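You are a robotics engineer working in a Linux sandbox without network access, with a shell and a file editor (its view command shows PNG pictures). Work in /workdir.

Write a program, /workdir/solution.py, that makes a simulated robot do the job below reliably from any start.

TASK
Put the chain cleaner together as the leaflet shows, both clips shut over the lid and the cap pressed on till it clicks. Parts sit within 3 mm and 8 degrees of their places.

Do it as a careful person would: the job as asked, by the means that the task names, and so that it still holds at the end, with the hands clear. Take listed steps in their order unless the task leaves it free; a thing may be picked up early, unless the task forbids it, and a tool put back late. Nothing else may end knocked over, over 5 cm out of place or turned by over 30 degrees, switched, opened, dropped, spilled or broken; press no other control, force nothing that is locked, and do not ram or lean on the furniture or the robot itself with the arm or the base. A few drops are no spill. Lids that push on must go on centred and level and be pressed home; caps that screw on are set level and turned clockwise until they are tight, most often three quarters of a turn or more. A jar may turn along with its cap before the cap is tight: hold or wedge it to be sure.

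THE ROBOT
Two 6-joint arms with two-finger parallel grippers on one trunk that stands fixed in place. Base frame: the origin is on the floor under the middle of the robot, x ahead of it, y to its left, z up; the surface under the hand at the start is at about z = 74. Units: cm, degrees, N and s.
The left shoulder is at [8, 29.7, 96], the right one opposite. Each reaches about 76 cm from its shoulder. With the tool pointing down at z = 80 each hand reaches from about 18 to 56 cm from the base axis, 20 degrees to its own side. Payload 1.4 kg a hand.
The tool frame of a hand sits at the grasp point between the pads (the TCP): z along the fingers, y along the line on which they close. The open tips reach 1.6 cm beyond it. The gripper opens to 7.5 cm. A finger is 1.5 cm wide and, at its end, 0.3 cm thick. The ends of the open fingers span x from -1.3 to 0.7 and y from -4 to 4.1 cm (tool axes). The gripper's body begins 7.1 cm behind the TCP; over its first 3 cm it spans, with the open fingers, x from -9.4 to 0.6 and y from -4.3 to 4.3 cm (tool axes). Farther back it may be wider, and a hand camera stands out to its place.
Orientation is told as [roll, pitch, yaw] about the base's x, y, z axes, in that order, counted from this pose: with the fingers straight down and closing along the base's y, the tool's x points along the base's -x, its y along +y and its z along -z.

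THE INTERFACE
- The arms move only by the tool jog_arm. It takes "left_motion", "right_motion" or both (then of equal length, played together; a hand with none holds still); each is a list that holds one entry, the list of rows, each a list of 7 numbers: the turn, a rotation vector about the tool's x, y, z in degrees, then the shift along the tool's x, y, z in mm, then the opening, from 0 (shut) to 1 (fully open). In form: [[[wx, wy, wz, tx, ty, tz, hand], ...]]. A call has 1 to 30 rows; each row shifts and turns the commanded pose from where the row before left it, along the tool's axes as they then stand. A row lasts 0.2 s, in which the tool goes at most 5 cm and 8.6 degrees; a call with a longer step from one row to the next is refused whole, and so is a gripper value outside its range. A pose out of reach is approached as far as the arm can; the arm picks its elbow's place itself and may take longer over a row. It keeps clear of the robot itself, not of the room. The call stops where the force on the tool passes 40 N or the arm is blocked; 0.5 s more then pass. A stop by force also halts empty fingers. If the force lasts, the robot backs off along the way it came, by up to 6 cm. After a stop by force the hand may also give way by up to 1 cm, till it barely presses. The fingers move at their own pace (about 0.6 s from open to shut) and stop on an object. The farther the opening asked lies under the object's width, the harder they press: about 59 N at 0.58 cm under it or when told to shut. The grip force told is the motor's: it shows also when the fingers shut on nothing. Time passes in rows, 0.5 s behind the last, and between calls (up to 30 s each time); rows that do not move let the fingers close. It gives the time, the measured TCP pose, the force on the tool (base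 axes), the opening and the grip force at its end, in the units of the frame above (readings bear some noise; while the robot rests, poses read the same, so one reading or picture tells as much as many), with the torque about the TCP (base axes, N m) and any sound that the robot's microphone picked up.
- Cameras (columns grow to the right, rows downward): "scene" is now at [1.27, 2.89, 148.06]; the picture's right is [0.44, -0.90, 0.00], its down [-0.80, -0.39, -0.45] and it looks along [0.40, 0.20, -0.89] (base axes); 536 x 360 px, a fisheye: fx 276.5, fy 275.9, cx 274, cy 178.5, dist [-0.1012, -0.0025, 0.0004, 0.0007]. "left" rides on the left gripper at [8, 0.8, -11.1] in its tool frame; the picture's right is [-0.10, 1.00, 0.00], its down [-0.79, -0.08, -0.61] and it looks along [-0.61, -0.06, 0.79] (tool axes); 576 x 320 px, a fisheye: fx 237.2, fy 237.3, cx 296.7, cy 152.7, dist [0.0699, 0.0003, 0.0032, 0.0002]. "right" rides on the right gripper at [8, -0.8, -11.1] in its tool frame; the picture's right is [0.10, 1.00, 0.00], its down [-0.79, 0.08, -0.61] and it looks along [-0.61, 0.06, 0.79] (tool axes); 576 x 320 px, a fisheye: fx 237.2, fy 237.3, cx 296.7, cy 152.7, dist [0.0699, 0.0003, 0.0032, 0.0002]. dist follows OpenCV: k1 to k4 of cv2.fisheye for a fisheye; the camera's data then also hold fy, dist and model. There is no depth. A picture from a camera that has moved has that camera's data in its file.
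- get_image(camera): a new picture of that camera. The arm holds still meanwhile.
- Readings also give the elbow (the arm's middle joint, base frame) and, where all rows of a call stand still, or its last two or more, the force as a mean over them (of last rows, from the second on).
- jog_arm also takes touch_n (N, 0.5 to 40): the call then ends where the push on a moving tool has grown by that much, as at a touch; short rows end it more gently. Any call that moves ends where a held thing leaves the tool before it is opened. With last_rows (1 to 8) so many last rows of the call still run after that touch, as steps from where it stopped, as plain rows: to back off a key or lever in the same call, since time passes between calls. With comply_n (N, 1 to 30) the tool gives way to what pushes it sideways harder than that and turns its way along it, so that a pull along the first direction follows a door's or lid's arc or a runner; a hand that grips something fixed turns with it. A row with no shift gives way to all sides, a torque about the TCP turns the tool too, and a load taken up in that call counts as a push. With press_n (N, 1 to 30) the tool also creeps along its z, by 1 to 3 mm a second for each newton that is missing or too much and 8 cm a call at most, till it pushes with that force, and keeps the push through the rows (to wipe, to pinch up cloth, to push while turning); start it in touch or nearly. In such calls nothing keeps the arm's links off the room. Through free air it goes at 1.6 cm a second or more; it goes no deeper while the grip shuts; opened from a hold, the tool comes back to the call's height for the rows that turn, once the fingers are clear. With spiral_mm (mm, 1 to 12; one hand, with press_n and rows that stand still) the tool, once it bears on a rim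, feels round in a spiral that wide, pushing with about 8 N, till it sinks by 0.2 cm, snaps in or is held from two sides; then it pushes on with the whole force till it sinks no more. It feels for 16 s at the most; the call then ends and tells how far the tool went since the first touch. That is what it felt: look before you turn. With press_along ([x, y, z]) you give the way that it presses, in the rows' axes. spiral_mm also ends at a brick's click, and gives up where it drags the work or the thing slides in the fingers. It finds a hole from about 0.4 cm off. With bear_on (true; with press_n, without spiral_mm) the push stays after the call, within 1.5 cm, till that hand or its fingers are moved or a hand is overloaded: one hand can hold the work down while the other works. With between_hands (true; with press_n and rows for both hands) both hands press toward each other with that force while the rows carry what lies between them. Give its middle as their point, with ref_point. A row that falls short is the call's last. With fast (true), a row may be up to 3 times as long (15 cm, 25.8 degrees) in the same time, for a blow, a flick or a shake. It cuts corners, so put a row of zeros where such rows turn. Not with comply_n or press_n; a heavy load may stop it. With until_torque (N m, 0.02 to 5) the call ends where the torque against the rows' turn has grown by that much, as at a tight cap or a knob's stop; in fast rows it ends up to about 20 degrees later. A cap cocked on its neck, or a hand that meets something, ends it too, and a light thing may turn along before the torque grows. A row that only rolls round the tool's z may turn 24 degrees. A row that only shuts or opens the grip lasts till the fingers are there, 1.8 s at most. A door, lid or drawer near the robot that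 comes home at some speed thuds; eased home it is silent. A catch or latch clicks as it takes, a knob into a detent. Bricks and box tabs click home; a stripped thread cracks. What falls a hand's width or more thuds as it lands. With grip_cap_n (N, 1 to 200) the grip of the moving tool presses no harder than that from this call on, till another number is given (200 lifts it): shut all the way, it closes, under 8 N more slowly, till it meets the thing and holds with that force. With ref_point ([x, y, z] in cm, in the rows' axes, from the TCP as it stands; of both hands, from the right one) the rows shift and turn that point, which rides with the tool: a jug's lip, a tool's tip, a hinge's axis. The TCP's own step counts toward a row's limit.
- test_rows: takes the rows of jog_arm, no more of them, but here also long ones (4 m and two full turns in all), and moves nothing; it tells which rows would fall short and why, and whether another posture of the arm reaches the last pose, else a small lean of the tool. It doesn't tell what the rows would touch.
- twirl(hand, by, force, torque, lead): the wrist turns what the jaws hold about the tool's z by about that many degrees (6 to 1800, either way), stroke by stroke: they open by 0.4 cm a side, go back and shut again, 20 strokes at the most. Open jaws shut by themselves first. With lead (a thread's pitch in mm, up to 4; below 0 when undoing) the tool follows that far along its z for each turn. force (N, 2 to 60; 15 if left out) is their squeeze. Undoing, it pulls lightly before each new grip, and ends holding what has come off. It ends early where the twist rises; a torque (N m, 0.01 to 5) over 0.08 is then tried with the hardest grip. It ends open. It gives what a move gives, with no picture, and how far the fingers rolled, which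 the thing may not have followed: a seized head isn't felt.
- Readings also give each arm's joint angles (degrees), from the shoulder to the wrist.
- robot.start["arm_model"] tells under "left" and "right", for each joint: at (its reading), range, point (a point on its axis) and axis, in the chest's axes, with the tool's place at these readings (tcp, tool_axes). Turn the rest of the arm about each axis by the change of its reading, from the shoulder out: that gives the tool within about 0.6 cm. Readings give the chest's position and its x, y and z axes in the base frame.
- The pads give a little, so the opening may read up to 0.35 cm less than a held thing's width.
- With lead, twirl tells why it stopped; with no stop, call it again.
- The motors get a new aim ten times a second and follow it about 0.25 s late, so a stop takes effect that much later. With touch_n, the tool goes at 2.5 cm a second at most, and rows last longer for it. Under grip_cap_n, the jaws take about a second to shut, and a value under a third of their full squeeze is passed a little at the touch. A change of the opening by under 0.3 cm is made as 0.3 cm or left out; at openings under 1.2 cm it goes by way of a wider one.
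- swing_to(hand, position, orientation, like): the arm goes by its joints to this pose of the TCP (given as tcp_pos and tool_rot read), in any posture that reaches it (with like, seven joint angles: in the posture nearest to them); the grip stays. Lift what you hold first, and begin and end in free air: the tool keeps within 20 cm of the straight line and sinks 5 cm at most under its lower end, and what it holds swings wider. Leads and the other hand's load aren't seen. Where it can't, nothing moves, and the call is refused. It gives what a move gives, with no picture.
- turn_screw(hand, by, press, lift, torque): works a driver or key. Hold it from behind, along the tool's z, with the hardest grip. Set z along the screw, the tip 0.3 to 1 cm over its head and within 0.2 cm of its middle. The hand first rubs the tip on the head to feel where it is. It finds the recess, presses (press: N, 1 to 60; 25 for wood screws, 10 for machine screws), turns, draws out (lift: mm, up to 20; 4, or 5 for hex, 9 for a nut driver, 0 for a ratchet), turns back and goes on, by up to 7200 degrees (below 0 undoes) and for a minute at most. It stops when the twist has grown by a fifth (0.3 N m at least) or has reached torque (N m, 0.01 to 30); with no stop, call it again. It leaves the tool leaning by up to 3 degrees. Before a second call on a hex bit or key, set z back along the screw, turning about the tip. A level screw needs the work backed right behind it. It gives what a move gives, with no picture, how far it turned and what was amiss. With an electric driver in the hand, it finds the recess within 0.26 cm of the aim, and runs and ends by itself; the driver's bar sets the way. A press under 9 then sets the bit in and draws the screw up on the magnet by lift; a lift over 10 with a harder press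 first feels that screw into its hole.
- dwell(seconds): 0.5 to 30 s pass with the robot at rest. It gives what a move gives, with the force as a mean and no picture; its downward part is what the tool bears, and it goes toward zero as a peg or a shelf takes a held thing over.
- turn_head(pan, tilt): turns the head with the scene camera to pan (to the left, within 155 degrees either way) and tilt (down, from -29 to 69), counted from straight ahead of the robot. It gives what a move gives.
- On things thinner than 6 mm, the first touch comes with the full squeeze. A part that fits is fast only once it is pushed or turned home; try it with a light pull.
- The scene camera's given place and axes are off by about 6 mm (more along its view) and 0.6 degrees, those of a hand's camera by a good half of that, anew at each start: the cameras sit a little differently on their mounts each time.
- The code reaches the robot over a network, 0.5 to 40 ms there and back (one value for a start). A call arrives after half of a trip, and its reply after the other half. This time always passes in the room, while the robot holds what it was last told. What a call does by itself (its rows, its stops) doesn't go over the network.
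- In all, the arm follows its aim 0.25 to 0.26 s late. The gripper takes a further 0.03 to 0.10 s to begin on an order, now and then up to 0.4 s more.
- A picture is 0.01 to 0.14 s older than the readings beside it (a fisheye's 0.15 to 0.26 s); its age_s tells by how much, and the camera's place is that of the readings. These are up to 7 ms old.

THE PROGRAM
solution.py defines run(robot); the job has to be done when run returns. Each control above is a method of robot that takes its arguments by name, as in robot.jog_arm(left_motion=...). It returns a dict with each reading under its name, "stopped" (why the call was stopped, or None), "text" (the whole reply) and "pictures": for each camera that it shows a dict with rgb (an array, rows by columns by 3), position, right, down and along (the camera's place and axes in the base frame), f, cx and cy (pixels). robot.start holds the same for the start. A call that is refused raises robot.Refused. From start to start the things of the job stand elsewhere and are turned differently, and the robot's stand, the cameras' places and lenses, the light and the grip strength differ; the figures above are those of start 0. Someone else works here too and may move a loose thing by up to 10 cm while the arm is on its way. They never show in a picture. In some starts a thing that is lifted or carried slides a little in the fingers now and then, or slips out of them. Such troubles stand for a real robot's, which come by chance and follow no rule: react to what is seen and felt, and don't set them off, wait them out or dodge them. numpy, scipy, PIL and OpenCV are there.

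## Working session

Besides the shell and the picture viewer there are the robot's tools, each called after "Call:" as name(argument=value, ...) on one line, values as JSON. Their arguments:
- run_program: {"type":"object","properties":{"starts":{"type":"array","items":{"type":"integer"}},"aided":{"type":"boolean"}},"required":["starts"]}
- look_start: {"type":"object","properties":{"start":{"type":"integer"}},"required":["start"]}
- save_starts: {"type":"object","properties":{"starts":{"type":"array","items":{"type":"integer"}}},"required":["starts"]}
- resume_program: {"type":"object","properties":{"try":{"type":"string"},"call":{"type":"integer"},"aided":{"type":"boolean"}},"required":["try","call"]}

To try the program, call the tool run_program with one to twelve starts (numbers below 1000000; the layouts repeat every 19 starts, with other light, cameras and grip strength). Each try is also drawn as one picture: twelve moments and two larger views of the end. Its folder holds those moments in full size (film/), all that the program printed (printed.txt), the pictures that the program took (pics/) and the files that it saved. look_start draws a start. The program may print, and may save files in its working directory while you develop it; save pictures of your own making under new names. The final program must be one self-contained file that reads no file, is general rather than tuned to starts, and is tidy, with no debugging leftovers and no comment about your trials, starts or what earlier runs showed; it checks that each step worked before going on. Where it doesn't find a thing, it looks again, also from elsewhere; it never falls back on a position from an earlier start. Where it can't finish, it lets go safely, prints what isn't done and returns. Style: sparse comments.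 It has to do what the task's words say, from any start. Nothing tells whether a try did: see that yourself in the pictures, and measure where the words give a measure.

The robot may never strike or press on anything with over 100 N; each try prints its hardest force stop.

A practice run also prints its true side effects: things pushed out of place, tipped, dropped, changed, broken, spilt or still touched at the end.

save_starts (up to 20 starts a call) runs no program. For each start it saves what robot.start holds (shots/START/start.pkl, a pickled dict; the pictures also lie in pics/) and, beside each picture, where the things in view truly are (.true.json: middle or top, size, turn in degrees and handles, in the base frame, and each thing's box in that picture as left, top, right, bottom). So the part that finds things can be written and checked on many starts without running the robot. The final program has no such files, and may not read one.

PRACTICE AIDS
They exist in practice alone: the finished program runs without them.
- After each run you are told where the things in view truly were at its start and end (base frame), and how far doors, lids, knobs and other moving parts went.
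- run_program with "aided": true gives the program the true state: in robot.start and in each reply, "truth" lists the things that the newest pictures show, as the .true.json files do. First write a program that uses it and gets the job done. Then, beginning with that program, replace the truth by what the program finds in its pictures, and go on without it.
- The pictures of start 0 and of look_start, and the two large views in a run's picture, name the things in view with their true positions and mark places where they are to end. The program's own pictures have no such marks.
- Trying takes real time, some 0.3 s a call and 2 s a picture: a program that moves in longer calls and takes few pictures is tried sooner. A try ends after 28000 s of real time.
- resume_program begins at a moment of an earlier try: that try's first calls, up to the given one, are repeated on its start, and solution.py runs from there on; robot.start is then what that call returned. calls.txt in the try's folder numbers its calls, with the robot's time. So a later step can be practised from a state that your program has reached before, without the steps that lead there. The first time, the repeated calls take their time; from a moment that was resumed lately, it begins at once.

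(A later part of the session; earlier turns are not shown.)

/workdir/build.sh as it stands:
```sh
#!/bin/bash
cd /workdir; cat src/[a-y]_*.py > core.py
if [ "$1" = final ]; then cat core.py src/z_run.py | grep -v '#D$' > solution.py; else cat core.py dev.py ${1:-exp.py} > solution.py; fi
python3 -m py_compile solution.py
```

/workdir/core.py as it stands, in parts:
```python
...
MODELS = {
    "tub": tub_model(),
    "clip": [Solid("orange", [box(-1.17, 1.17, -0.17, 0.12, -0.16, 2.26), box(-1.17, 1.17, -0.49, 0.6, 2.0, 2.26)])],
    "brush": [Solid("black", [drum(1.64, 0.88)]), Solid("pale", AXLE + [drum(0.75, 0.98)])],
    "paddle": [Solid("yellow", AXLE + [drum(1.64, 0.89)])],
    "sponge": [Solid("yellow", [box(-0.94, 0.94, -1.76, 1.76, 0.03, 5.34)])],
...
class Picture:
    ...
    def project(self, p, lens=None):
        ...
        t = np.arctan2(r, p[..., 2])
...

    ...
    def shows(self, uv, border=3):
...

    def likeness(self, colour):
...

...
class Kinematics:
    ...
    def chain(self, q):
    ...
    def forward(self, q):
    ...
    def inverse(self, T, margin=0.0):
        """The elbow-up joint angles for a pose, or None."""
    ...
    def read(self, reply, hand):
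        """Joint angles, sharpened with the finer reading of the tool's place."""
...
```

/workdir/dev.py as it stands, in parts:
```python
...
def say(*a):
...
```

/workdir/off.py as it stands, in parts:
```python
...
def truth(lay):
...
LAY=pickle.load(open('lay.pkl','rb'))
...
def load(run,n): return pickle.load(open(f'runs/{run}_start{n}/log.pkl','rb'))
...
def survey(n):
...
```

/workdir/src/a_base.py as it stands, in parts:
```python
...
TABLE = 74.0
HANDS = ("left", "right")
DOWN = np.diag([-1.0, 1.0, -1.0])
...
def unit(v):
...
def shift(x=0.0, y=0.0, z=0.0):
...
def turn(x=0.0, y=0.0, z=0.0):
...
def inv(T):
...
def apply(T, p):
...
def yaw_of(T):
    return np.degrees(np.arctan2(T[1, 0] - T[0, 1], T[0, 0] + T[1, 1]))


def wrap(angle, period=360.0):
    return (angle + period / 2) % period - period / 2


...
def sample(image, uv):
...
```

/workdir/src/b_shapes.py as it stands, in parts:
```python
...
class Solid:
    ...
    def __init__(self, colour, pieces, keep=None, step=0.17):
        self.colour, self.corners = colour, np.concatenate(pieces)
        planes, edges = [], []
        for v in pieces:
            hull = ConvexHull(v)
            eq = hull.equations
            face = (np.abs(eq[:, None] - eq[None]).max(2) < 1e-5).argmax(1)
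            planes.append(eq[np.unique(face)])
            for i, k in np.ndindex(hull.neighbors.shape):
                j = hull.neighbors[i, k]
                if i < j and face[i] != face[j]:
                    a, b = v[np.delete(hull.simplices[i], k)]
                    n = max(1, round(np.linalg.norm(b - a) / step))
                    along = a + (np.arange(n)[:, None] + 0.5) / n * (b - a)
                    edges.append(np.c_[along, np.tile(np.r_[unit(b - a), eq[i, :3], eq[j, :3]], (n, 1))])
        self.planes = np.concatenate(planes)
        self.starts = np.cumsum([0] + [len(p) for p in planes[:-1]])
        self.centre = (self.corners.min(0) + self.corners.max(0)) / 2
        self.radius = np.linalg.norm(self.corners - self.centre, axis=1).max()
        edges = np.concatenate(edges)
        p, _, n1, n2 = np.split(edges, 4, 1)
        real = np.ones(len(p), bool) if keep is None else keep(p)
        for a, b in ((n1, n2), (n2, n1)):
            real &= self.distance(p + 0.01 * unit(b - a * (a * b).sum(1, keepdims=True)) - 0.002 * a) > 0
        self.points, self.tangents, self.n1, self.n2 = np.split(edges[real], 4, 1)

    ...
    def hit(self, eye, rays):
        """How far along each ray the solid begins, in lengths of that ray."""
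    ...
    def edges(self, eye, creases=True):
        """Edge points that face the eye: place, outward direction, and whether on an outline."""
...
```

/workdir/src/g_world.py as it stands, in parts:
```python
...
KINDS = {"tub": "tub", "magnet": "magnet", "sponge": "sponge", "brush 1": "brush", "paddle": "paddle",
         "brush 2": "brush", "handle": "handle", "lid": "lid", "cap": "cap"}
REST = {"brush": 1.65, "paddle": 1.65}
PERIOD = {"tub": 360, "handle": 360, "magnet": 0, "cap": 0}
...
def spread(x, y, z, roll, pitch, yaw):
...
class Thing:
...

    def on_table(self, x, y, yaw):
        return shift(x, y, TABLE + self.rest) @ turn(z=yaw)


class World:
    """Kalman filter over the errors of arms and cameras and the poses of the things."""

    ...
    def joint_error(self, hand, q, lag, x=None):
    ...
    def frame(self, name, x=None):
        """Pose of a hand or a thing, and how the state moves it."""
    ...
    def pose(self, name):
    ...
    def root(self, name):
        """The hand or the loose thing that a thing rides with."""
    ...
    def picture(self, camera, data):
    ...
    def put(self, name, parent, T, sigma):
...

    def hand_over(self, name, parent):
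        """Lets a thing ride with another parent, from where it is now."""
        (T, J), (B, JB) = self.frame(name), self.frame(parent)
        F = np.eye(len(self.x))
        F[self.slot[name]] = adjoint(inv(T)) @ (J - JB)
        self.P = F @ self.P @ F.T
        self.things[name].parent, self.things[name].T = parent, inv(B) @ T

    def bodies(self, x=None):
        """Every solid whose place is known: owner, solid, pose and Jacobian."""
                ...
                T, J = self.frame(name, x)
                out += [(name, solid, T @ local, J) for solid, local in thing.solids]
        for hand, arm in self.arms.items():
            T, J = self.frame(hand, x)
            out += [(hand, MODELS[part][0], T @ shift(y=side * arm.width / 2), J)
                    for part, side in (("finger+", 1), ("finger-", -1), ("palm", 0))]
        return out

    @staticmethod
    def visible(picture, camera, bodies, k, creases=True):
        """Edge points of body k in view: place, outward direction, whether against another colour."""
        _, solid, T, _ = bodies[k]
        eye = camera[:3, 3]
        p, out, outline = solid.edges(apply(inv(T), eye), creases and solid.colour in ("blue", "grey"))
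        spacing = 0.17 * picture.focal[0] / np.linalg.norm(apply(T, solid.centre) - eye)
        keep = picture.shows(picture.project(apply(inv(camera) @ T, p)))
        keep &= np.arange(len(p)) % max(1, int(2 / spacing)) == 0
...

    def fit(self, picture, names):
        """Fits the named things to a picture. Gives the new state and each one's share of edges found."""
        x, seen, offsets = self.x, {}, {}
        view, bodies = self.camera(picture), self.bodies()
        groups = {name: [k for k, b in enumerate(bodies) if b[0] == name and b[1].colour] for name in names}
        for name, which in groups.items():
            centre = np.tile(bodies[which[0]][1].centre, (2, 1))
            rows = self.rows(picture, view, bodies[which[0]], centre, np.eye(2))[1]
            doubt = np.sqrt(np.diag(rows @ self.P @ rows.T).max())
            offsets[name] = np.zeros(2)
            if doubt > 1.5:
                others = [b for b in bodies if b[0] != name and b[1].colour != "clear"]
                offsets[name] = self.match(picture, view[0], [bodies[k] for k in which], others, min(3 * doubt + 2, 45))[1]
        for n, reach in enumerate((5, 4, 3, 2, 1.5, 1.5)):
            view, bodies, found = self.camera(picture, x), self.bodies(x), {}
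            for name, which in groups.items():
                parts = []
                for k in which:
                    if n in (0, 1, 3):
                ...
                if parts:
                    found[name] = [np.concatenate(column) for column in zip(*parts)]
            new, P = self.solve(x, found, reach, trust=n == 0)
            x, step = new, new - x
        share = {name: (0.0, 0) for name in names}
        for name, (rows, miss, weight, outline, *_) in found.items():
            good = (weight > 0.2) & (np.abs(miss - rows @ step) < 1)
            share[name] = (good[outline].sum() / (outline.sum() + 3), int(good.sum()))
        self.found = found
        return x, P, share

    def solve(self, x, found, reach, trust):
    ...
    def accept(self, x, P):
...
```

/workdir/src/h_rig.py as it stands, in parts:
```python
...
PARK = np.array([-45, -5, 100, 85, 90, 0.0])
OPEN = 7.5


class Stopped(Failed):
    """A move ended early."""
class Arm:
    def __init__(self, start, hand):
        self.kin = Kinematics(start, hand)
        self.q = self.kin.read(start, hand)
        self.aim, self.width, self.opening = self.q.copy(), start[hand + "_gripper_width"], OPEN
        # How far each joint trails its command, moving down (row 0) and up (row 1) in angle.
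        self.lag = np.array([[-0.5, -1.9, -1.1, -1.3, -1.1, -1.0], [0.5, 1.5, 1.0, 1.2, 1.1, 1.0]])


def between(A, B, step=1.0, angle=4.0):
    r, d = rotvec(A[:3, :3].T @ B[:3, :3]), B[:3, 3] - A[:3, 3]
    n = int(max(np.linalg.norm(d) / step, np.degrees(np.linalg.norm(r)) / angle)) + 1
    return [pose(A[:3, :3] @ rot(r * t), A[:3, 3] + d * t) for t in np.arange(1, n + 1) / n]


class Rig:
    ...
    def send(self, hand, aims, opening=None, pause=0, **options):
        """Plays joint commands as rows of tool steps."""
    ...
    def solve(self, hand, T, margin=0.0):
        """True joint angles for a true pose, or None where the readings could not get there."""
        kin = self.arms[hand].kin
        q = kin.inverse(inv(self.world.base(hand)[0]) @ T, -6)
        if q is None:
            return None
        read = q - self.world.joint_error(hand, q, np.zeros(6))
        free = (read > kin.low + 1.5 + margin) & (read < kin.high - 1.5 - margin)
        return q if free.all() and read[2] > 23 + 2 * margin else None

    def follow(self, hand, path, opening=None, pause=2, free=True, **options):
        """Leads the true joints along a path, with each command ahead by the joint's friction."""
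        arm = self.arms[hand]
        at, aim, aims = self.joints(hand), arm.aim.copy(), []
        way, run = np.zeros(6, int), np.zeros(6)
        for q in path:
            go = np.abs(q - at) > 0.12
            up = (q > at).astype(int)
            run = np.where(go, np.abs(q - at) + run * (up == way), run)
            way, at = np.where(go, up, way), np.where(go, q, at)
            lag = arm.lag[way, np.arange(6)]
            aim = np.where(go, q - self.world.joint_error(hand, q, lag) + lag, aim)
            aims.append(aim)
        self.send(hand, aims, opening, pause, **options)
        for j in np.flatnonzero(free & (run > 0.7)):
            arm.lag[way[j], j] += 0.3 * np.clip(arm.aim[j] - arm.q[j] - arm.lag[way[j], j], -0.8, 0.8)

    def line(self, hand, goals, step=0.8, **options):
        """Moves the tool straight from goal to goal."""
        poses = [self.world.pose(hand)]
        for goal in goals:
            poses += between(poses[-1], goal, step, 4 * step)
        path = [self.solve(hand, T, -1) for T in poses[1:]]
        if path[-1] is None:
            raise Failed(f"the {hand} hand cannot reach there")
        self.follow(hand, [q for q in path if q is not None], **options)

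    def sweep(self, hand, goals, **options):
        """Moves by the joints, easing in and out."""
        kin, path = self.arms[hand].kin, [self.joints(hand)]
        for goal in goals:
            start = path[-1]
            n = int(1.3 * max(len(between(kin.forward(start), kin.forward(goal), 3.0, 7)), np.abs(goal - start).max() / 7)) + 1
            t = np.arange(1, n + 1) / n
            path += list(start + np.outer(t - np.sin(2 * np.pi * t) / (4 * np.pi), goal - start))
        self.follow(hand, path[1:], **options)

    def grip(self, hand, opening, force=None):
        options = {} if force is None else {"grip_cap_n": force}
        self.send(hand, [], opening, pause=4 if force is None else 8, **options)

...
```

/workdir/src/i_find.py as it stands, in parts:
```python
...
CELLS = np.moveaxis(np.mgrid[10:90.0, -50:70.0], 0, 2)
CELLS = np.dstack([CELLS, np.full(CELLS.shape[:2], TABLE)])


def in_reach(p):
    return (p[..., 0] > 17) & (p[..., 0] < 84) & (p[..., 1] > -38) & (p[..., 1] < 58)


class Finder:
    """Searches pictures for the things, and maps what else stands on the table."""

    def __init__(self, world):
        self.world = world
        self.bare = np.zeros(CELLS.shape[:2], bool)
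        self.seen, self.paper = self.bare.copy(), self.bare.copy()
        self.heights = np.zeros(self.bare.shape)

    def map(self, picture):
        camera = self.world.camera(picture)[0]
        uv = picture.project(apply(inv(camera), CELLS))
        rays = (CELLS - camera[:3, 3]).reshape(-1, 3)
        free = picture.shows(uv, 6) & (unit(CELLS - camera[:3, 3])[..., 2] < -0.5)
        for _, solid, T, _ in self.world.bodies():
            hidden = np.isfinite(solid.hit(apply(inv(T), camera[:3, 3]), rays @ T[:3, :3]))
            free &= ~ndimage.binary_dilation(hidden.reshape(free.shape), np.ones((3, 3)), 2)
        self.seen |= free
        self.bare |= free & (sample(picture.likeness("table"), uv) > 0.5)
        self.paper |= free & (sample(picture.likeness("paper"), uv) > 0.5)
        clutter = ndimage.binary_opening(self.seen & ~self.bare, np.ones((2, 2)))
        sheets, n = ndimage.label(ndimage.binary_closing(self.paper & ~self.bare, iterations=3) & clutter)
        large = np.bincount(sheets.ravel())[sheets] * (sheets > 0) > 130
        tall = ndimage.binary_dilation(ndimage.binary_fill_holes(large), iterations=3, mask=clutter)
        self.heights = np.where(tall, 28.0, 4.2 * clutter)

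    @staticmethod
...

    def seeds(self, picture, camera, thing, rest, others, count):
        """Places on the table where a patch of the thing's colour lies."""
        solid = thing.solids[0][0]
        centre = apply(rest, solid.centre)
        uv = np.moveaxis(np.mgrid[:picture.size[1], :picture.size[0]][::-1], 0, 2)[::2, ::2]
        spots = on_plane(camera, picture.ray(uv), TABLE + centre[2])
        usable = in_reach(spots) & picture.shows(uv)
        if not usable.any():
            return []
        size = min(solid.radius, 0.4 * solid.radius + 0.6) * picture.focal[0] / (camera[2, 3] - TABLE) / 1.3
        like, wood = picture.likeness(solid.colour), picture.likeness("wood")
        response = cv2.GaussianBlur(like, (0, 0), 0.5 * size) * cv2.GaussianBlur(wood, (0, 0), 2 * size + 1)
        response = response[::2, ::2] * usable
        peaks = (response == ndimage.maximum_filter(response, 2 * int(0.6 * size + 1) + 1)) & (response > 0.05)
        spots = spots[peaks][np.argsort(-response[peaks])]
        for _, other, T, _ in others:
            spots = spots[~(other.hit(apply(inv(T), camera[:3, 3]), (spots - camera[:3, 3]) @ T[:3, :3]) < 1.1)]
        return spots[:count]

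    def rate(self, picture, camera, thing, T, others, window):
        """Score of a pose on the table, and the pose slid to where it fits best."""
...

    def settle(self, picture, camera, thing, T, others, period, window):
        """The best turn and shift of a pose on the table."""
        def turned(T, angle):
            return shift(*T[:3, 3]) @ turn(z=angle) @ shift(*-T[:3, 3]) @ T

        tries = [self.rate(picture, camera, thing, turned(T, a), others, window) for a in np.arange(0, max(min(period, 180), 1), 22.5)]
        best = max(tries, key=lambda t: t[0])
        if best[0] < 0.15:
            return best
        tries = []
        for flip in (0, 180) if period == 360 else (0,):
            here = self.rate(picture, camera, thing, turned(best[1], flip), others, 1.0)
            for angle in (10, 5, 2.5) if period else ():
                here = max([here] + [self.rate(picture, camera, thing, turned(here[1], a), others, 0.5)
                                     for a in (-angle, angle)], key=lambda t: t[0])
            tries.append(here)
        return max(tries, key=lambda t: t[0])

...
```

```bash
cd /workdir && python3 - <<'E'
s=open('src/b_shapes.py').read()
s=s.replace('''        edges = np.concatenate(edges)
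''','''        edges = np.concatenate(edges)
        mix = np.linspace(0, 1, 7)[:, None, None, None]
        cloud = np.concatenate([self.corners, edges[:, :3]] + [(mix * v + (1 - mix) * v[:, None]).reshape(-1, 3) for v in pieces])
        self.cloud = cloud[np.unique(np.rint(cloud / (0.3 + 0.05 * self.radius)), axis=0, return_index=True)[1]]
''')
open('src/b_shapes.py','w').write(s)

s=open('src/g_world.py').read()
s=s.replace('''    def on_table(self, x, y, yaw):
        return shift(x, y, TABLE + self.rest) @ turn(z=yaw)
''','''    def on_table(self, x, y, yaw):
        return shift(x, y, TABLE + self.rest) @ turn(z=yaw)

    def cloud(self):
        return np.concatenate([apply(local, solid.cloud) for solid, local in self.solids])
''')
s=s.replace('''    def hand_over(self, name, parent):
        """Lets a thing ride with another parent, from where it is now."""
        (T, J), (B, JB) = self.frame(name), self.frame(parent)
''','''    def hand_over(self, name, parent, symmetry=np.eye(4)):
        """Lets a thing ride with another parent, from where it is now."""
        (T, J), (B, JB) = self.frame(name), self.frame(parent)
        T = T @ symmetry
''')
s=s.replace('''    def fit(self, picture, names):''','''    def fit(self, picture, names, slide=True):''').replace("if doubt > 1.5:","if slide and doubt > 1.5:")
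s=s.replace("        self.found = found\n","        self.found = found  #D\n")
open('src/g_world.py','w').write(s)

s=open('src/a_base.py').read()
s=s.replace("np.arctan2(T[1, 0] - T[0, 1], T[0, 0] + T[1, 1])","np.arctan2(-T[0, 1], T[1, 1])")
s=s.replace("def wrap(",'''def tilt_of(T):
    return np.degrees(np.arccos(min(1.0, abs(T[2, 2]))))


def wrap(''')
open('src/a_base.py','w').write(s)

s=open('src/h_rig.py').read()
a=s.index('    def follow('); b=s.index('    def line(')
s=s[:a]+'''    def follow(self, hand, path, opening=None, free=True, least=0.1, **options):
        """Leads the true joints along a path. Each command runs ahead by the joint's friction, and
        comes back at the end, so that the joint does not creep on."""
        arm = self.arms[hand]
        at, aim, aims = self.joints(hand), arm.aim.copy(), []
        way, moved = np.zeros(6, int), np.zeros(6, bool)

        def command(q, lag):
            return q - self.world.joint_error(hand, q, lag) + lag

        for q in path:
            go = np.abs(q - at) > least
            way, at, moved = np.where(go, q > at, way), np.where(go, q, at), moved | go
            aim = np.where(go, command(at, arm.lag[way, np.arange(6)]), aim)
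            aims.append(aim)
        self.send(hand, aims + [aim] * 3 + [np.where(moved, command(at, arm.lag.mean(0)), aim)], opening, 1, **options)
        self.still = True
        if free:
            arm.lag[way, np.arange(6)] += 0.25 * moved * np.clip(at - self.joints(hand), -0.6, 0.6)
            arm.lag = np.clip(arm.lag, LAG - 0.9, LAG + 0.9)

'''+s[b:]
a=s.index('        # How far each joint trails'); b=s.index('def between')
s=s[:a]+'        self.lag = LAG.copy()\n\n\n'+s[b:]
s=s.replace("OPEN = 7.5\n","""OPEN = 7.5
# How far each joint trails its command, moving down (row 0) and up (row 1) in angle.
LAG = np.array([[-0.45, -1.9, -1.0, -1.3, -1.0, -0.8], [0.45, 1.4, 0.9, 1.0, 1.0, 0.8]])
""")
a=s.index('    def sweep('); b=s.index('    def grip(')
s=s[:a]+'''    def joint_path(self, hand, goals):
        """Joint angles, a row apart, that ease from goal to goal."""
        kin, path = self.arms[hand].kin, [self.joints(hand)]
        for goal in goals:
            start = path[-1]
            n = int(1.3 * max(len(between(kin.forward(start), kin.forward(goal), 3.0, 7)), np.abs(goal - start).max() / 7)) + 1
            t = np.arange(1, n + 1) / n
            path += list(start + np.outer(t - np.sin(2 * np.pi * t) / (4 * np.pi), goal - start))
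        return path[1:]

'''+s[b:]
s=s.replace("return q if free.all() and read[2] > 23 + 2 * margin else None","return q if free.all() and 23 + 2 * margin < read[2] < 138 - margin and read[0] < 72 - margin else None")
open('src/h_rig.py','w').write(s)

s=open('src/i_find.py').read()
a=s.index('    def map('); b=s.index('    @staticmethod')
s=s[:a]+'''    def covered(self, eye, bodies):
        rays = (CELLS - eye).reshape(-1, 3)
        hidden = sum(np.isfinite(solid.hit(apply(inv(T), eye), rays @ T[:3, :3])) for _, solid, T, _ in bodies)
        return ndimage.binary_dilation(hidden.reshape(self.bare.shape) > 0, np.ones((3, 3)), 2)

    def map(self, picture):
        camera = self.world.camera(picture)[0]
        uv = picture.project(apply(inv(camera), CELLS))
        free = picture.shows(uv, 6) & (unit(CELLS - camera[:3, 3])[..., 2] < -0.5)
        free &= ~self.covered(camera[:3, 3], self.world.bodies())
        self.bare |= free & (sample(picture.likeness("table"), uv) > 0.5)
        if picture.camera == "scene":
            self.eye = camera[:3, 3]
            self.seen |= free
            self.paper |= free & (sample(picture.likeness("paper"), uv) > 0.5)
        self.build()

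    def explain(self, name):
        self.seen &= ~self.covered(self.eye, [b for b in self.world.bodies() if b[0] == name])
        self.build()

    def build(self):
        """Large white patches are upright sheets; whatever else is not table counts as low."""
        clutter = ndimage.binary_opening(self.seen & ~self.bare, np.ones((2, 2)))
        sheets = ndimage.label(ndimage.binary_closing(self.paper & ~self.bare, iterations=3) & clutter)[0]
        large = np.bincount(sheets.ravel())[sheets] * (sheets > 0) > 130
        tall = ndimage.binary_dilation(ndimage.binary_fill_holes(large), iterations=3, mask=clutter)
        self.heights = np.where(tall, 28.0, 4.2 * clutter)
        self.room = [ndimage.distance_transform_edt(~m) - ndimage.distance_transform_edt(m) for m in (clutter, tall)]

    def clearance(self, p):
        """Distance of points from the clutter."""
        at = (p[:, :2] - CELLS[0, 0, :2])[:, ::-1]
        low, tall = (sample(np.float32(room), at) for room in self.room)
        return np.minimum(np.maximum(low, p[:, 2] - TABLE - 4.2), np.maximum(tall + 0.15 * (p[:, 2] - TABLE), p[:, 2] - TABLE - 28))

'''+s[s.index('    def seeds('):]
s=s.replace("        self.heights = np.zeros(self.bare.shape)\n","        self.eye = self.room = None\n").replace("        self.heights = np.where(tall, 28.0, 4.2 * clutter)\n","")
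a=s.index('    def settle('); 
s=s[:a]+'''    def settle(self, picture, camera, thing, T, others, period):
        """The best few turns and shifts of a pose on the table, with their scores."""
        def turned(T, angle, window):
            return self.rate(picture, camera, thing, shift(*T[:3, 3]) @ turn(z=angle) @ shift(*-T[:3, 3]) @ T, others, window)

        tries = [turned(T, a, 0.4 + 0.5 * thing.solids[0][0].radius) for a in np.arange(0, max(min(period, 180), 1), 22.5)]
        scores = np.array([score for score, _ in tries])
        peaks = (scores >= np.maximum(np.roll(scores, 1), np.roll(scores, -1))) & (scores > max(0.2, 0.88 * scores.max()))
        out = []
        for i in np.flatnonzero(peaks)[:3]:
            for flip in (0, 180) if period == 360 else (0,):
                best = turned(tries[i][1], flip, 1.0)
                for angle in (10, 5, 2.5) if period else ():
                    best = max([best] + [turned(best[1], a, 0.5) for a in (-angle, angle)], key=lambda t: t[0])
                out.append(best)
        return out

    def search(self, picture, name, count=4):
        """Poses on the table at which the picture may show the thing, best first."""
        thing, camera = self.world.things[name], self.world.camera(picture)[0]
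        others = [b for b in self.world.bodies() if b[0] != name and self.world.root(b[0]) != name]
        found = []
        rest, period = shift(z=thing.rest), PERIOD.get(thing.kind, 180)
        for spot in self.seeds(picture, camera, thing, rest, others, count):
            if all(np.linalg.norm(spot[:2] - T[:2, 3]) > 0.8 * thing.solids[0][0].radius for _, T in found):
                found += self.settle(picture, camera, thing, shift(*spot[:2], TABLE) @ rest, others, period)
        return sorted(found, key=lambda t: -t[0])

    def identify(self, picture, name):
        """Takes the thing into the world if a hand's picture shows it beyond doubt."""
        world, thing = self.world, self.world.things[name]
        before, best = (world.x.copy(), world.P.copy(), thing.parent, thing.T), (SURE.get(thing.kind, 1.35),)
        for score, T in self.search(picture, name)[:4]:
            if score > 0.42 and np.linalg.norm(T[:3, 3] - picture.given[:3, 3]) < 46:
                world.put(name, None, T, spread(2, 2, 0.01, 0.1, 0.1, 6))
                x, P, share = world.fit(picture, [name], slide=False)
                others = [b for b in world.bodies(x) if b[0] != name and world.root(b[0]) != name]
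                quality = share[name][0] + self.rate(picture, world.camera(picture, x)[0], thing, world.frame(name, x)[0], others, 0)[0]
                say("      identify", name, T[:2, 3], round(yaw_of(T)), round(score, 2), round(quality, 2))  #D
                if quality > best[0]:
                    best = quality, T, x, P
        world.x, world.P, thing.parent, thing.T = before
        if len(best) > 1:
            thing.parent, thing.T = None, best[1]
            world.accept(*best[2:])
            self.explain(name)
        return len(best) > 1
'''
s=s.replace("def in_reach(","SURE = {\"paddle\": 1.15}\n\n\ndef in_reach(").replace("TABLE)])\n\n\nSURE","TABLE)])\nSURE")
open('src/i_find.py','w').write(s)
E
cat > src/j_plan.py <<'E'


# ---------------------------------------------------------------- planning

AROUND = range(0, 360, 15)
# Ways to grip: point in the thing, how far the tips go past it, width, turns of the tool, cost.
# The first one, with its first turn, is the grip for fitting the part.
WHEEL_GRIPS = [((0, 0, 1.25), 0.4, 1.8, (0,), 0), ((0, 0, 0.1), 0.6, 3.3, (90, 270), 1)]
GRIPS = {
    "tub": [((-2.7, 0, 4.2), 0.6, 4.4, (0, 180), 0), ((3.6, 0, 4.3), 0.6, 4.4, (0, 180), 1.5)],
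    "magnet": [((0, 0, 1.75), 0.45, 1.6, (270,), 0)],
    "sponge": [((0, 0, 4.7), 0.5, 3.6, (0,), 0), ((0, 0, 4.2), 0.6, 2.0, (90,), 0.3)],
    "brush": WHEEL_GRIPS,
    "paddle": WHEEL_GRIPS,
    "handle": [((0, -0.5, 1.1), 0.7, 2.1, (270, 90), 0)],
    "lid": [((-1.5, 0, 2.0), 0.6, 4.4, (0,), 0), ((0, 0, 3.4), 0.4, 1.3, AROUND[:12], 1.5)],
    "cap": [((0, 0, 0.75), 0.45, 2.1, (0,), 0)],
}
FITTING_TILTS = {"magnet": (-8, 0), "handle": (-10, -3), "sponge": (0, 15), "lid": (0, 12), "cap": (0, 15)}
TILTS = (0, 15, 30, 40, 48, 56, 64, -15)
LENS = (8.4, 0, -12)
BALLS = np.array([[*LENS, 2.4], [3.5, 0, -12, 2.2], [-4.4, 0, -9.5, 5.2], [-4.4, 0, -15, 4.2]])
FINGER_BALLS = np.array([[0, 0.2, 0.9, 0.9], [-0.9, 0.4, -1, 1.6], [-1.2, 1.1, -4.3, 2.2], [-4, 0.9, -3.8, 2.0], [-8, 1.2, -5.2, 2.1]])


def grasp(point, depth, yaw, tilt):
    return shift(*point) @ turn(z=yaw) @ turn(y=-tilt) @ pose(DOWN) @ shift(z=depth - 1.6)


def symmetries(kind):
    turns = [turn(z=a) for a in {0: AROUND, 180: (0, 180), 360: (0,)}[PERIOD.get(kind, 180)]]
    return [S @ turn(y=-a) for S in turns for a in TILTS] if kind in REST else turns


def other(hand):
    return HANDS[hand == "left"]


class Pick:
    def __init__(self, cost, hand, symmetry, grip, width):
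        self.cost, self.hand, self.symmetry, self.grip, self.width = cost, hand, symmetry, grip, width
        self.opening = min(OPEN, width + 1.7)


class Planner:
    def __init__(self, rig, finder):
        self.rig, self.world, self.finder = rig, rig.world, finder
        self.random = np.random.default_rng(0)
        self.fingers = [MODELS[name][0].cloud for name in ("finger+", "finger-")]

    def obstacles(self, *without):
        return [b for b in self.world.bodies() if b[0] not in HANDS + without and self.world.root(b[0]) not in without]

    @staticmethod
    def distance(p, obstacles):
        d = np.full(len(p), 9.0)
        for _, solid, T, _ in obstacles:
            near = np.linalg.norm(p - apply(T, solid.centre), axis=1) < solid.radius + 7
            if near.any():
                d[near] = np.minimum(d[near], solid.distance(apply(inv(T), p[near])))
        return d

    def balls(self, hand, q, width):
        """The arm and hand as spheres: centres and radii."""
        _, joints, T = self.rig.arms[hand].kin.chain(q)
        own = np.concatenate([BALLS] + [(FINGER_BALLS + (0, width / 2, 0, 0)) * (1, s, 1, 1) for s in (-1, 1)])
        links = np.concatenate([np.linspace(a, b, 6)[1:] for a, b in zip(joints[1:5], joints[2:])])
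        return apply(self.world.base(hand)[0], np.r_[apply(T, own[:, :3]), links]), np.r_[own[:, 3], np.full(len(links), 4.2)]

    def present(self, hand):
        return self.balls(hand, self.rig.joints(hand), self.rig.arms[hand].width)

    @staticmethod
    def apart(a, b):
        return (np.linalg.norm(a[0][:, None] - b[0], axis=2) - a[1][:, None] - b[1]).min()

    def strain(self, hand, T, margin=2.0):
        """Joint angles for a pose and a cost that grows toward the joints' limits, or None."""
        q = self.rig.solve(hand, T, margin)
        if q is None:
            return None
        kin = self.rig.arms[hand].kin
        room = np.r_[np.minimum(q - kin.low, kin.high - q), q[2] - 25]
        return q, np.exp(-room / 8).sum() + (abs(q[4] - 90) / 70) ** 2 + (q[5] / 170) ** 2

    def hand_cost(self, hand, T, opening, obstacles, gap=0.3):
        """Cost of bringing the hand down to a pose; infinite where it would not fit."""
        found = self.strain(hand, T)
        if found is None or self.rig.solve(hand, shift(z=4) @ T) is None:
            return np.inf
        tips = np.concatenate([apply(T @ shift(y=s * opening / 2), cloud) for s, cloud in zip((1, -1), self.fingers)])
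        centres, radii = (np.delete(v, np.s_[4:14], 0) for v in self.balls(hand, found[0], opening))
        fine = min(self.distance(tips + (0, 0, up), obstacles).min() for up in (0, 2))
        coarse = (np.minimum(self.distance(centres, obstacles), centres[:, 2] - TABLE) - radii).min()
        clutter = min(self.finder.clearance(tips).min(), (self.finder.clearance(centres) - radii).min())
        if fine < gap or coarse < 0.2 or tips[:, 2].min() < TABLE + 0.1 or clutter < -2.5:
            return np.inf
        return (found[1] + (tilt_of(T) / 45) ** 2 + 1.5 * max(0, 1.2 - fine) + max(0, 1.5 - coarse)
                + 1.2 * max(0, 1.5 - clutter))

    def picks(self, name, hand, fitting, at=None):
        """Ways to take a thing, best first."""
        thing = self.world.things[name]
        at, obstacles, out = self.world.pose(name) if at is None else at, self.obstacles(name), []
        for i, (point, depth, width, yaws, cost) in enumerate(GRIPS[thing.kind][:1 if fitting else None]):
            rolls = thing.kind in REST
            tilts = FITTING_TILTS.get(thing.kind, (0,)) if fitting or (rolls and i == 0) else TILTS
            for symmetry in [np.eye(4)] if rolls and i else symmetries(thing.kind):
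                for yaw in yaws[:1 if fitting else None]:
                    for k, tilt in enumerate(tilts):
                        T = at @ symmetry @ grasp(point, depth, yaw, tilt)
                        low = apply(T, np.array([[0.55, 0, 1.6], [-0.55, 0, 1.6]]))[:, 2].min()
                        T = shift(z=max(0, TABLE + 0.28 - low)) @ T
                        pick = Pick(cost + 0.4 * k * fitting, hand, symmetry, inv(at @ symmetry) @ T, width)
                        pick.cost += self.hand_cost(hand, T, pick.opening, obstacles)
                        out.append(pick)
        return sorted((p for p in out if p.cost < np.inf), key=lambda p: p.cost)

    def work_zone(self, tub):
        """Points on the table that the tub, its handle and the fingers around them need."""
        zone = np.r_[np.mgrid[-8:9:2, -5:6:2].reshape(2, -1).T, np.mgrid[-6:-1:2, -12:-5:2].reshape(2, -1).T, [[6, -7], [8, -7]]]
        return apply(tub, np.c_[zone, np.full(len(zone), 0.8)])

    def in_the_way(self, tub):
        zone = self.work_zone(tub)
        return [name for name, thing in self.world.things.items() if name != "tub" and thing.T is not None and thing.parent is None
                and self.distance(zone, [b for b in self.obstacles() if b[0] == name]).min() < 1.6]

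    def work_cost(self, tub):
        """How awkward it is to fit the parts with the tub in this pose."""
        offset = tub[:2, 3] - self.rig.arms["left"].kin.foot
        radius, azimuth = np.linalg.norm(offset), np.degrees(np.arctan2(offset[1], offset[0]))
        room = self.finder.clearance(self.work_zone(tub)).min()
        return (((radius - 31) / 6) ** 2 + ((azimuth + 24) / 16) ** 2 + (wrap(yaw_of(tub) - azimuth) / 12) ** 2
                + 4 * max(0, 2 - room))

    def work_pose(self):
        foot = self.rig.arms["left"].kin.foot
        poses = [shift(*foot, TABLE) @ turn(z=a) @ shift(x=r) for a in range(-44, 5, 4) for r in np.arange(27, 40, 1.5)]
        poses = sorted(poses, key=self.work_cost)[:60]
        return min(poses, key=lambda T: self.work_cost(T) + 1.5 * len(self.in_the_way(T)))

    def spots(self, name, tub):
        """Free places on the table near the left arm, best first: cost and pose."""
        thing, obstacles, out = self.world.things[name], self.obstacles(name), []
        zone, cloud = self.work_zone(tub), thing.cloud()[::3]
        foot = self.rig.arms["left"].kin.foot
        for x, y in np.mgrid[24:56:2.5, -14:52:2.5].reshape(2, -1).T:
            radius = np.linalg.norm((x, y) - foot)
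            for yaw in range(0, min(PERIOD.get(thing.kind, 180), 360) or 1, 30) if 24 < radius < 49 else ():
                T = thing.on_table(x, y, yaw)
                p = apply(T, cloud)
                room = min(self.finder.clearance(p * (1, 1, 0)).min() - 1, np.linalg.norm(p[:, None, :2] - zone[:, :2], axis=2).min() - 0.5)
                if room > 1.5:
                    room = min(room, self.distance(p, obstacles).min())
                if room > 1.5:
                    out.append((((radius - 36) / 11) ** 2 + 0.5 * max(0, 4.5 - room), T))
        return sorted(out, key=lambda t: t[0])

    def transfer(self, name, goals, then_fit):
        """The best way to carry a thing to one of the goals: a pick, and the pose in which it is put down."""
        thing, obstacles = self.world.things[name], self.obstacles(name)
        picks = sorted((p for hand in HANDS for p in self.picks(name, hand, False)[:8]), key=lambda p: p.cost)
        turns = np.arange(0, 360, PERIOD.get(thing.kind, 180) or 30)
        best = (np.inf, None, None)
        for cost, goal in goals:
            if not picks or cost + picks[0].cost > best[0]:
                break
            ways = []
            for pick in picks:
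                for T in (goal @ turn(z=a) @ pick.symmetry for a in turns):
                    found = self.strain(pick.hand, T @ pick.grip)
                    if found is not None:
                        ways.append((pick.cost + found[1], pick, T))
            for _, pick, T in sorted(ways, key=lambda w: w[0])[:3]:
                total = cost + pick.cost + 0.7 * self.hand_cost(pick.hand, T @ pick.grip, pick.opening, obstacles)
                if total < best[0] and then_fit:
                    total += min([p.cost for p in self.picks(name, "left", True, goal)] + [8])
                if total < best[0]:
                    best = total, pick, T
        return best

    def view(self, hand, target, distance, wish, keep_clear=(), blockers=(), tries=500):
        """Joint angles from which the hand's camera sees a point well. wish gives the cost of a direction."""
        mount, obstacles, now, found = self.world.mounts[hand], self.obstacles(), self.rig.joints(hand), []
        for _ in range(tries):
            reach, azimuth, elevation, roll, aside = self.random.uniform((-2, 0, 22, -100, 14), (14, 360, 88, 100, 22))
            sight = turn(z=azimuth) @ turn(y=elevation - 90) @ turn(z=roll) @ pose(DOWN)
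            T = shift(*target) @ sight @ shift(z=-distance - reach) @ turn(y=aside) @ shift(*-mount[:3, 3])
            q = self.strain(hand, T, 4)
            if q is not None:
                found.append((q[1] + reach / 6 + wish(sight[:3, 2]) + np.abs(q[0] - now).sum() / 400, q[0], apply(T, mount[:3, 3])))
        for cost, q, eye in sorted(found, key=lambda t: t[0]):
            centres, radii = self.balls(hand, q, OPEN)
            room = np.minimum(np.minimum(self.distance(centres, obstacles), centres[:, 2] - TABLE - 3), self.finder.clearance(centres))
            if (room - radii).min() > 3 and all(self.apart((centres, radii), b) > 3.5 for b in keep_clear) and all(
                    solid.hit(apply(inv(T), eye), (target - eye)[None] @ T[:3, :3])[0] > 1 for _, solid, T, _ in blockers):
                return cost, q
        return np.inf, None

    def route(self, hand, goal, opening):
        """A joint path to the goal that keeps clear of the table's things, and its distance from the other arm."""
        rig, start = self.rig, self.rig.joints(hand)
        kin, obstacles, width = rig.arms[hand].kin, self.obstacles(hand), max(opening, rig.arms[hand].width)
        held = [apply(thing.T, thing.cloud()[::4]) for thing in self.world.things.values() if thing.parent == hand]
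        base, partner = self.world.base(hand)[0], self.present(other(hand))

        def room(q):
            centres, radii = self.balls(hand, q, width)
            for cloud in held:
                centres, radii = np.r_[centres, apply(base @ kin.forward(q), cloud)], np.r_[radii, np.zeros(len(cloud))]
            free = np.minimum(np.minimum(self.distance(centres, obstacles), centres[:, 2] - TABLE), self.finder.clearance(centres))
            return (free - radii).min(), self.apart((centres, radii), partner)

        def raised(q, height):
            T = base @ kin.forward(q)
            up = rig.solve(hand, shift(z=max(0, TABLE + height - T[2, 3])) @ T)
            return [] if up is None or T[2, 3] > TABLE + height - 1 else [up]

        def home(q):
            return [np.r_[min(q[0], 50), PARK[1:5], q[5]]]

        ends, best = (room(start)[0], room(goal)[0]), None
        for vias in ([], raised(start, 12) + raised(goal, 12), raised(start, 18) + raised(goal, 18),
                     raised(start, 14) + home(start) + raised(goal, 14), raised(start, 14) + home(goal) + raised(goal, 14),
                     raised(start, 14) + home(start) + home(goal) + raised(goal, 14)):
            path = rig.joint_path(hand, vias + [goal])
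            gone = np.r_[0, np.cumsum(np.linalg.norm(np.diff([kin.forward(q)[:3, 3] for q in path], axis=0), axis=1))]
            needed = np.minimum(3.0, np.minimum(ends[0] + 0.3 * gone, ends[1] + 0.3 * (gone[-1] - gone)) - 0.4)
            free, apart = np.array([room(q) for q in path]).T
            if best is None or (free - needed).min() > best[0]:
                best = (free - needed).min(), path, apart.min()
            if best[0] > 0:
                break
        return best[1:]
E
cat >> off.py <<'E'
core.say=lambda *a:None
class FakeRobot:
    def __init__(s,n): s.start=pickle.load(open(f'shots/{n%19}/start.pkl','rb'))
E
./build.sh; cat > t22.py <<'E'
from off import *
for n in map(int,sys.argv[1:]):
    r=Rig(FakeRobot(n)); w=r.world; f=Finder(w); pl=Planner(r,f); E=survey(n); t0=time.time()
    for h in HANDS: w.picture(h,r.robot.start['pictures'][h]); w.arms[h].q=PARK.copy(); w.arms[h].aim=PARK.copy()
    for e in E[:3]: f.map(w.picture('scene',e[2]))
    tr=truth(LAY[n])
    for e in E:
        for k,T in truth(e[4] or []).items():
            if k not in tr and 'brush' not in k: tr[k]=T
    for k,T in tr.items(): w.put(k,None,T,np.zeros(6)); f.explain(k)
    W=pl.work_pose(); line=f"{n}: work {W[:2,3]} {pl.work_cost(W):.1f} {pl.in_the_way(W)}"
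    def hop(name,goals,fit):
        global line
        c,p,T=pl.transfer(name,goals,fit)
        if p is None: line+=f' !!{name} {w.pose(name)[:2,3]} {yaw_of(w.pose(name)):.0f}'; return False
        line+=f" {p.hand[0].upper()}{p.cost:.1f}/{c:.1f}t{tilt_of(w.pose(name)@p.symmetry@p.grip):.0f}"; w.put(name,None,w.things[name].on_table(*T[:2,3],yaw_of(T)),np.zeros(6)); return True
    for k in pl.in_the_way(W): hop(k,pl.spots(k,W)[:150],True)
    line+=' |tub'
    for i in range(3):
        if pl.work_cost(w.pose('tub'))<pl.work_cost(W)+1: break
        if not hop('tub',[(0,W)]+[(5+abs(a)/60,W@turn(z=a)) for a in (45,-45,75,-75,105,-105)],False): break
    for k in KINDS:
        if k=='tub' or k not in tr: continue
        line+=' |'+k[:3]
        for i in range(3):
            p=pl.picks(k,'left',True)
            if p and p[0].cost<3.5: line+=f' {p[0].cost:.1f}'; break
            if not hop(k,pl.spots(k,W)[:150],True): break
        w.things[k].T=None
    print(line,f'{time.time()-t0:.0f}s',flush=True)
E
export OMP_NUM_THREADS=1 OPENBLAS_NUM_THREADS=1; (timeout 500 python3 t22.py 0 1 2 3 4 5 6 7 8 9 >tmp/a.txt 2>&1 & timeout 500 python3 t22.py 10 11 12 13 14 15 16 17 18 > tmp/b.txt 2>&1; wait); cat tmp/a.txt tmp/b.txt
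```

```text
0: work [32.488 15.936] 0.1 ['cap'] L0.1/0.1t0 |tub L0.0/0.0t0 |mag 0.3 |spo 0.1 |bru 0.4 |pad 0.2 |bru 0.1 |han L0.4/0.5t15 0.1 |lid R0.1/1.0t0 0.2 |cap 0.0 6s
1: work [33.406 17.798] 0.0 [] |tub L0.1/0.1t0 |mag 0.2 |spo !!sponge [76.6 20.2] 49 |bru 3.3 |pad 0.1 |bru 0.0 |han !!handle [22.6 27. ] 180 |lid L0.5/1.5t30 0.1 |cap R0.1/0.1t0 0.0 4s
2: work [34.777 17.198] 0.0 [] |tub L0.2/0.2t0 |mag 1.2 |spo R0.2/0.3t15 0.0 |bru 0.0 |pad 0.5 |bru 0.9 |han L0.9/1.3t30 0.1 |lid R2.0/2.8t30 0.1 6s
3: work [34.777 17.178] 0.0 [] |tub L0.2/0.2t0 |mag R1.1/1.9t40 0.1 |spo L0.8/1.1t30 0.0 |bru 0.1 |pad 0.6 |bru 0.1 |han 0.6 |lid R0.6/1.7t30 0.2 |cap 0.0 6s
4: work [33.588  6.87 ] 1.7 [] |tub L0.8/1.0t15 |mag 0.1 |spo 0.1 |bru L2.3/3.6t48 0.1 |pad 0.1 |bru 0.1 |han 0.1 |lid L2.0/2.4t30 0.1 |cap L1.5/2.9t48 0.0 9s
5: work [31.431 14.102] 0.4 ['cap'] L0.2/0.2t0 |tub R1.6/3.3t48 |mag R0.9/1.3t30 0.1 |spo L0.5/0.8t30 0.0 |bru 0.5 |pad 0.1 |bru 0.0 |han 0.5 |lid 0.2 |cap 0.0 4s
6: work [32.781 20.242] 0.2 [] |tub L0.1/0.1t0 |mag 0.0 |spo L0.5/0.8t30 0.0 |bru 0.9 |pad 0.1 |bru 0.0 |han 0.6 |lid R0.2/0.6t15 0.0 |cap 0.0 4s
7: work [32.688 10.593] 0.7 ['brush 1'] R0.1/1.0t0 |tub R0.3/0.7t15 |mag 0.1 |spo 0.7 |bru 0.0 |pad 0.1 |bru 0.2 |han 1.6 |lid L0.4/2.2t30 0.0 3s
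8: work [34.757 17.188] 0.0 ['sponge'] L0.0/0.1t0 |tub L0.1/0.1t0 |mag 0.2 |spo 0.0 |bru 0.1 |pad 0.7 |bru 0.5 |han L0.2/0.8t15 0.3 |lid L0.8/0.9t15 0.0 |cap L0.8/1.1t30 0.0 7s
9: work [36.452 13.813] 0.4 [] |tub L0.1/0.1t0 |mag R0.4/1.0t30 0.1 |spo 0.2 |bru 0.8 |pad 0.5 |bru L1.8/2.6t40 0.1 |han L0.0/0.5t0 0.3 |lid R3.2/5.1t48 0.0 |cap R0.5/1.0t30 0.0 11s
10: work [34.777 17.188] 0.0 ['paddle'] L0.0/0.1t0 |tub L0.1/6.8t15 L0.2/0.2t0 |mag 0.3 |spo 0.3 |bru 0.1 |pad 0.0 |bru L1.6/2.1t30 0.2 |han 0.2 |lid L1.3/3.0t48 0.0 |cap R0.0/0.0t0 0.0 5s
11: work [34.787 17.198] 0.0 ['sponge'] L0.1/0.2t0 |tub L0.6/0.6t0 |mag 0.3 |spo 0.0 |bru 0.0 |pad 0.7 |bru 1.1 |han L0.1/0.6t0 0.2 |lid 0.8 |cap R0.0/0.1t0 0.0 5s
12: work [34.777 17.198] 0.0 [] |tub R0.7/7.0t30 L0.1/0.1t0 |mag R0.0/0.5t0 0.1 |spo L0.5/0.8t30 0.0 |bru 0.2 |pad 0.0 |bru 0.0 |han L0.3/0.5t15 0.1 |lid R0.2/0.5t0 0.1 |cap R0.0/0.0t0 0.0 7s
13: work [34.767 17.208] 0.0 [] |tub L0.8/0.8t15 |mag L0.7/1.1t30 0.0 |spo R0.1/0.2t0 0.0 |bru 0.5 |pad L1.5/1.9t30 0.1 |bru 0.4 |han 0.3 |lid L1.1/1.4t30 0.0 |cap 0.1 12s
14: work [37.812 10.128] 1.4 [] |tub L0.0/6.5t0 L0.2/0.2t0 |mag 0.2 |spo 0.1 |bru 0.0 |pad 0.1 |bru 0.2 |han L0.2/0.8t15 0.3 |lid L2.0/2.4t30 0.1 |cap 0.0 5s
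15: work [35.61  19.226] 0.1 [] |tub L0.1/0.2t15 |mag R0.1/0.2t0 0.1 |spo L1.5/2.6t48 0.1 |bru 0.9 |pad 0.5 |bru 0.2 |han 0.5 |lid R2.6/3.8t40 0.1 4s
16: work [32.714 13.308] 0.3 [] |tub L0.2/0.2t0 |mag 0.0 |spo L1.3/3.2t48 0.1 |bru 0.1 |pad 0.2 |bru 0.5 |han 0.3 |lid L2.9/6.3t48 0.3 |cap 0.1 4s
17: work [34.777 17.168] 0.0 [] |tub L0.0/0.0t0 |mag 0.5 |spo L1.8/3.0t48 0.0 |bru 0.0 |pad 0.1 |bru 0.2 |han !!handle [27.3 34.5] 19 |lid 0.1 |cap 0.8 3s
18: work [34.757 17.188] 0.0 [] |tub L0.1/6.5t0 L0.2/0.2t0 |mag 0.4 |spo L1.5/2.0t30 0.1 |bru 0.5 |pad 0.2 |bru 0.2 |han L0.0/0.5t0 0.3 |lid L1.1/1.9t40 0.0 7s
```

```bash
cd /workdir && cat > t23.py <<'E'
from off import *
for n,name in ((1,'sponge'),(1,'handle'),(17,'handle')):
    r=Rig(FakeRobot(n)); w=r.world; f=Finder(w); pl=Planner(r,f); E=survey(n)
    for h in HANDS: w.picture(h,r.robot.start['pictures'][h]); w.arms[h].q=PARK.copy(); w.arms[h].aim=PARK.copy()
    for e in E[:3]: f.map(w.picture('scene',e[2]))
    for k,T in truth(LAY[n]).items(): w.put(k,None,T,np.zeros(6)); f.explain(k)
    print(n,name)
    for point,depth,width,yaws,c in GRIPS[name]:
      for S in symmetries(name):
        for yaw in yaws:
          for t in TILTS:
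            T=w.pose(name)@S@grasp(point,depth,yaw,t); q=r.arms['left'].kin.inverse(T,-6)
            if q is None or (name=='handle' and t>15): continue
            tips=np.concatenate([apply(T@shift(y=s*(width+1.7)/2),c) for s,c in zip((1,-1),pl.fingers)]); C,R=pl.balls('left',q,width+1.7)
            print(yaw,t,q.round(),f.clearance(tips).min().round(1),(f.clearance(C)-R).min().round(1),(C[:,2]-74-R)[[0,1,2,3,-1,-6,-11]].round(1))
E
python3 t23.py
```

```text
1 sponge
1 handle
270 0 [ -7.   6. 159.  14.  90.  83.] 1.0 -0.2 [11.6 11.8  6.3 12.8 10.9 14.4 21.8]
270 15 [ 10.   5. 158.  19. 105. 100.] 0.8 0.0 [ 9.  10.5  7.1 13.4 11.6 14.8 22.4]
270 -15 [-21.  15. 156.  14.  76.  69.] -1.1 -1.4 [13.3 12.3  4.8 11.1  9.3 12.3 20.1]
90 0 [ 23.   8. 157.  15.  90. -67.] 0.2 -0.4 [11.6 11.8  6.3 12.8 10.9 14.4 21.8]
90 15 [  8.   4. 160.  15.  75. -82.] 0.4 0.0 [ 9.  10.5  7.1 13.4 11.6 15.1 22.4]
90 -15 [ 34.  19. 150.  20. 102. -55.] -0.3 -0.6 [13.3 12.3  4.8 11.1  9.3 12.1 20. ]
17 handle
270 0 [  0.  16. 145.  19.  90. -71.] 5.0 4.8 [11.6 11.8  6.3 12.8 10.9 14.4 21.8]
270 15 [-11.  13. 148.  17.  75. -82.] 4.4 4.4 [ 9.  10.5  7.1 13.4 11.6 15.1 22.4]
270 -15 [ 10.  24. 139.  24. 103. -60.] 5.5 5.2 [13.3 12.3  4.8 11.1  9.3 12.2 20. ]
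90 0 [-22.  14. 148.  18.  90.  87.] 2.5 1.8 [11.6 11.8  6.3 12.8 10.9 14.4 21.8]
90 15 [-10.  14. 147.  22. 105.  99.] 3.6 2.8 [ 9.  10.5  7.1 13.4 11.6 14.8 22.4]
90 -15 [-34.  21. 146.  17.  75.  75.] 1.6 1.4 [13.3 12.3  4.8 11.1  9.3 12.4 20.1]
```

```bash
cd /workdir && cat > t24.py <<'E'
from off import *
r=Rig(FakeRobot(1)); k=r.arms['left'].kin; print(k.foot,k.shoulder,np.abs(k.links),np.degrees(np.angle(k.links)),k.wrist)
for z in (0.75,4.2):
  for t in (0,30,45,56,62,70):
    s=f'z{z} t{t}: '
    for off in (0,20,33,45,90):
        best=0
        for R in np.arange(40,80,.1):
            q=k.inverse(shift(*k.foot,74)@grasp((R,0,z),.45,off,t),-3)
            if q is not None: best=R; qq=q
        s+=f' {best:.1f}'
        if off==0: s+=str(qq.round())
    print(s)
for n in range(19):
    o=[(round(min(np.linalg.norm(T[:2,3]-(6,s*30)) for s in(1,-1)),1),nm) for nm,T in truth(LAY[n]).items()]; print(n,max(o),min(o),end='; ')
E
python3 t24.py
```

```text
[ 6. 30.] [ 1.999 96.   ] [26.402 25.228  7.391] [-89.993 -13.743   0.028] [ -4.399   0.001 -16.634]
z0.75 t0:  49.0[-0. 83. 20. 77. 90.  0.] 49.3 49.7 50.2 53.2
z0.75 t30:  62.3[-0. 85. 18. 47. 90.  0.] 61.7 60.8 59.6 52.8
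z0.75 t45:  68.3[-0. 89. 17. 29. 90.  0.] 67.4 65.8 63.8 51.4
z0.75 t56:  71.9[-0. 92. 17. 15. 90.  0.] 70.8 69.0 66.4 49.5
z0.75 t62:  73.4[-0. 93. 21.  5. 90.  0.] 72.3 70.4 67.7 0.0
z0.75 t70:  75.0[-0. 97. 20. -6. 90.  0.] 73.8 71.8 69.1 0.0
z4.2 t0:  48.6[-0. 78. 21. 81. 90.  0.] 48.9 49.3 49.8 52.9
z4.2 t30:  62.0[-0. 81. 18. 51. 90.  0.] 61.4 60.5 59.2 52.4
z4.2 t45:  68.2[-0. 85. 17. 33. 90.  0.] 67.3 65.7 63.6 51.1
z4.2 t56:  72.0[-0. 88. 18. 18. 90.  0.] 70.9 69.1 66.5 49.0
z4.2 t62:  73.7[-0. 90. 19.  9. 90.  0.] 72.6 70.6 67.9 0.0
z4.2 t70:  75.5[-0. 94. 18. -1. 90.  0.] 74.3 72.2 69.4 0.0
0 (np.float64(54.6), 'brush 1') (np.float64(28.5), 'handle'); 1 (np.float64(71.3), 'sponge') (np.float64(16.9), 'handle'); 2 (np.float64(59.6), 'handle') (np.float64(41.2), 'brush 1'); 3 (np.float64(63.0), 'magnet') (np.float64(35.0), 'tub'); 4 (np.float64(68.0), 'brush 1') (np.float64(32.6), 'brush 2'); 5 (np.float64(57.0), 'sponge') (np.float64(32.5), 'lid'); 6 (np.float64(57.4), 'sponge') (np.float64(30.4), 'brush 2'); 7 (np.float64(56.7), 'lid') (np.float64(27.1), 'brush 1'); 8 (np.float64(61.4), 'cap') (np.float64(27.0), 'sponge'); 9 (np.float64(68.5), 'lid') (np.float64(33.9), 'sponge'); 10 (np.float64(67.8), 'lid') (np.float64(31.1), 'paddle'); 11 (np.float64(58.3), 'paddle') (np.float64(29.3), 'sponge'); 12 (np.float64(58.3), 'sponge') (np.float64(35.3), 'brush 1'); 13 (np.float64(61.1), 'magnet') (np.float64(38.7), 'tub'); 14 (np.float64(57.3), 'lid') (np.float64(25.9), 'sponge'); 15 (np.float64(65.3), 'sponge') (np.float64(37.3), 'handle'); 16 (np.float64(68.5), 'lid') (np.float64(27.4), 'magnet'); 17 (np.float64(54.1), 'sponge') (np.float64(21.8), 'handle'); 18 (np.float64(61.2), 'lid') (np.float64(33.1), 'brush 2'); 
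```

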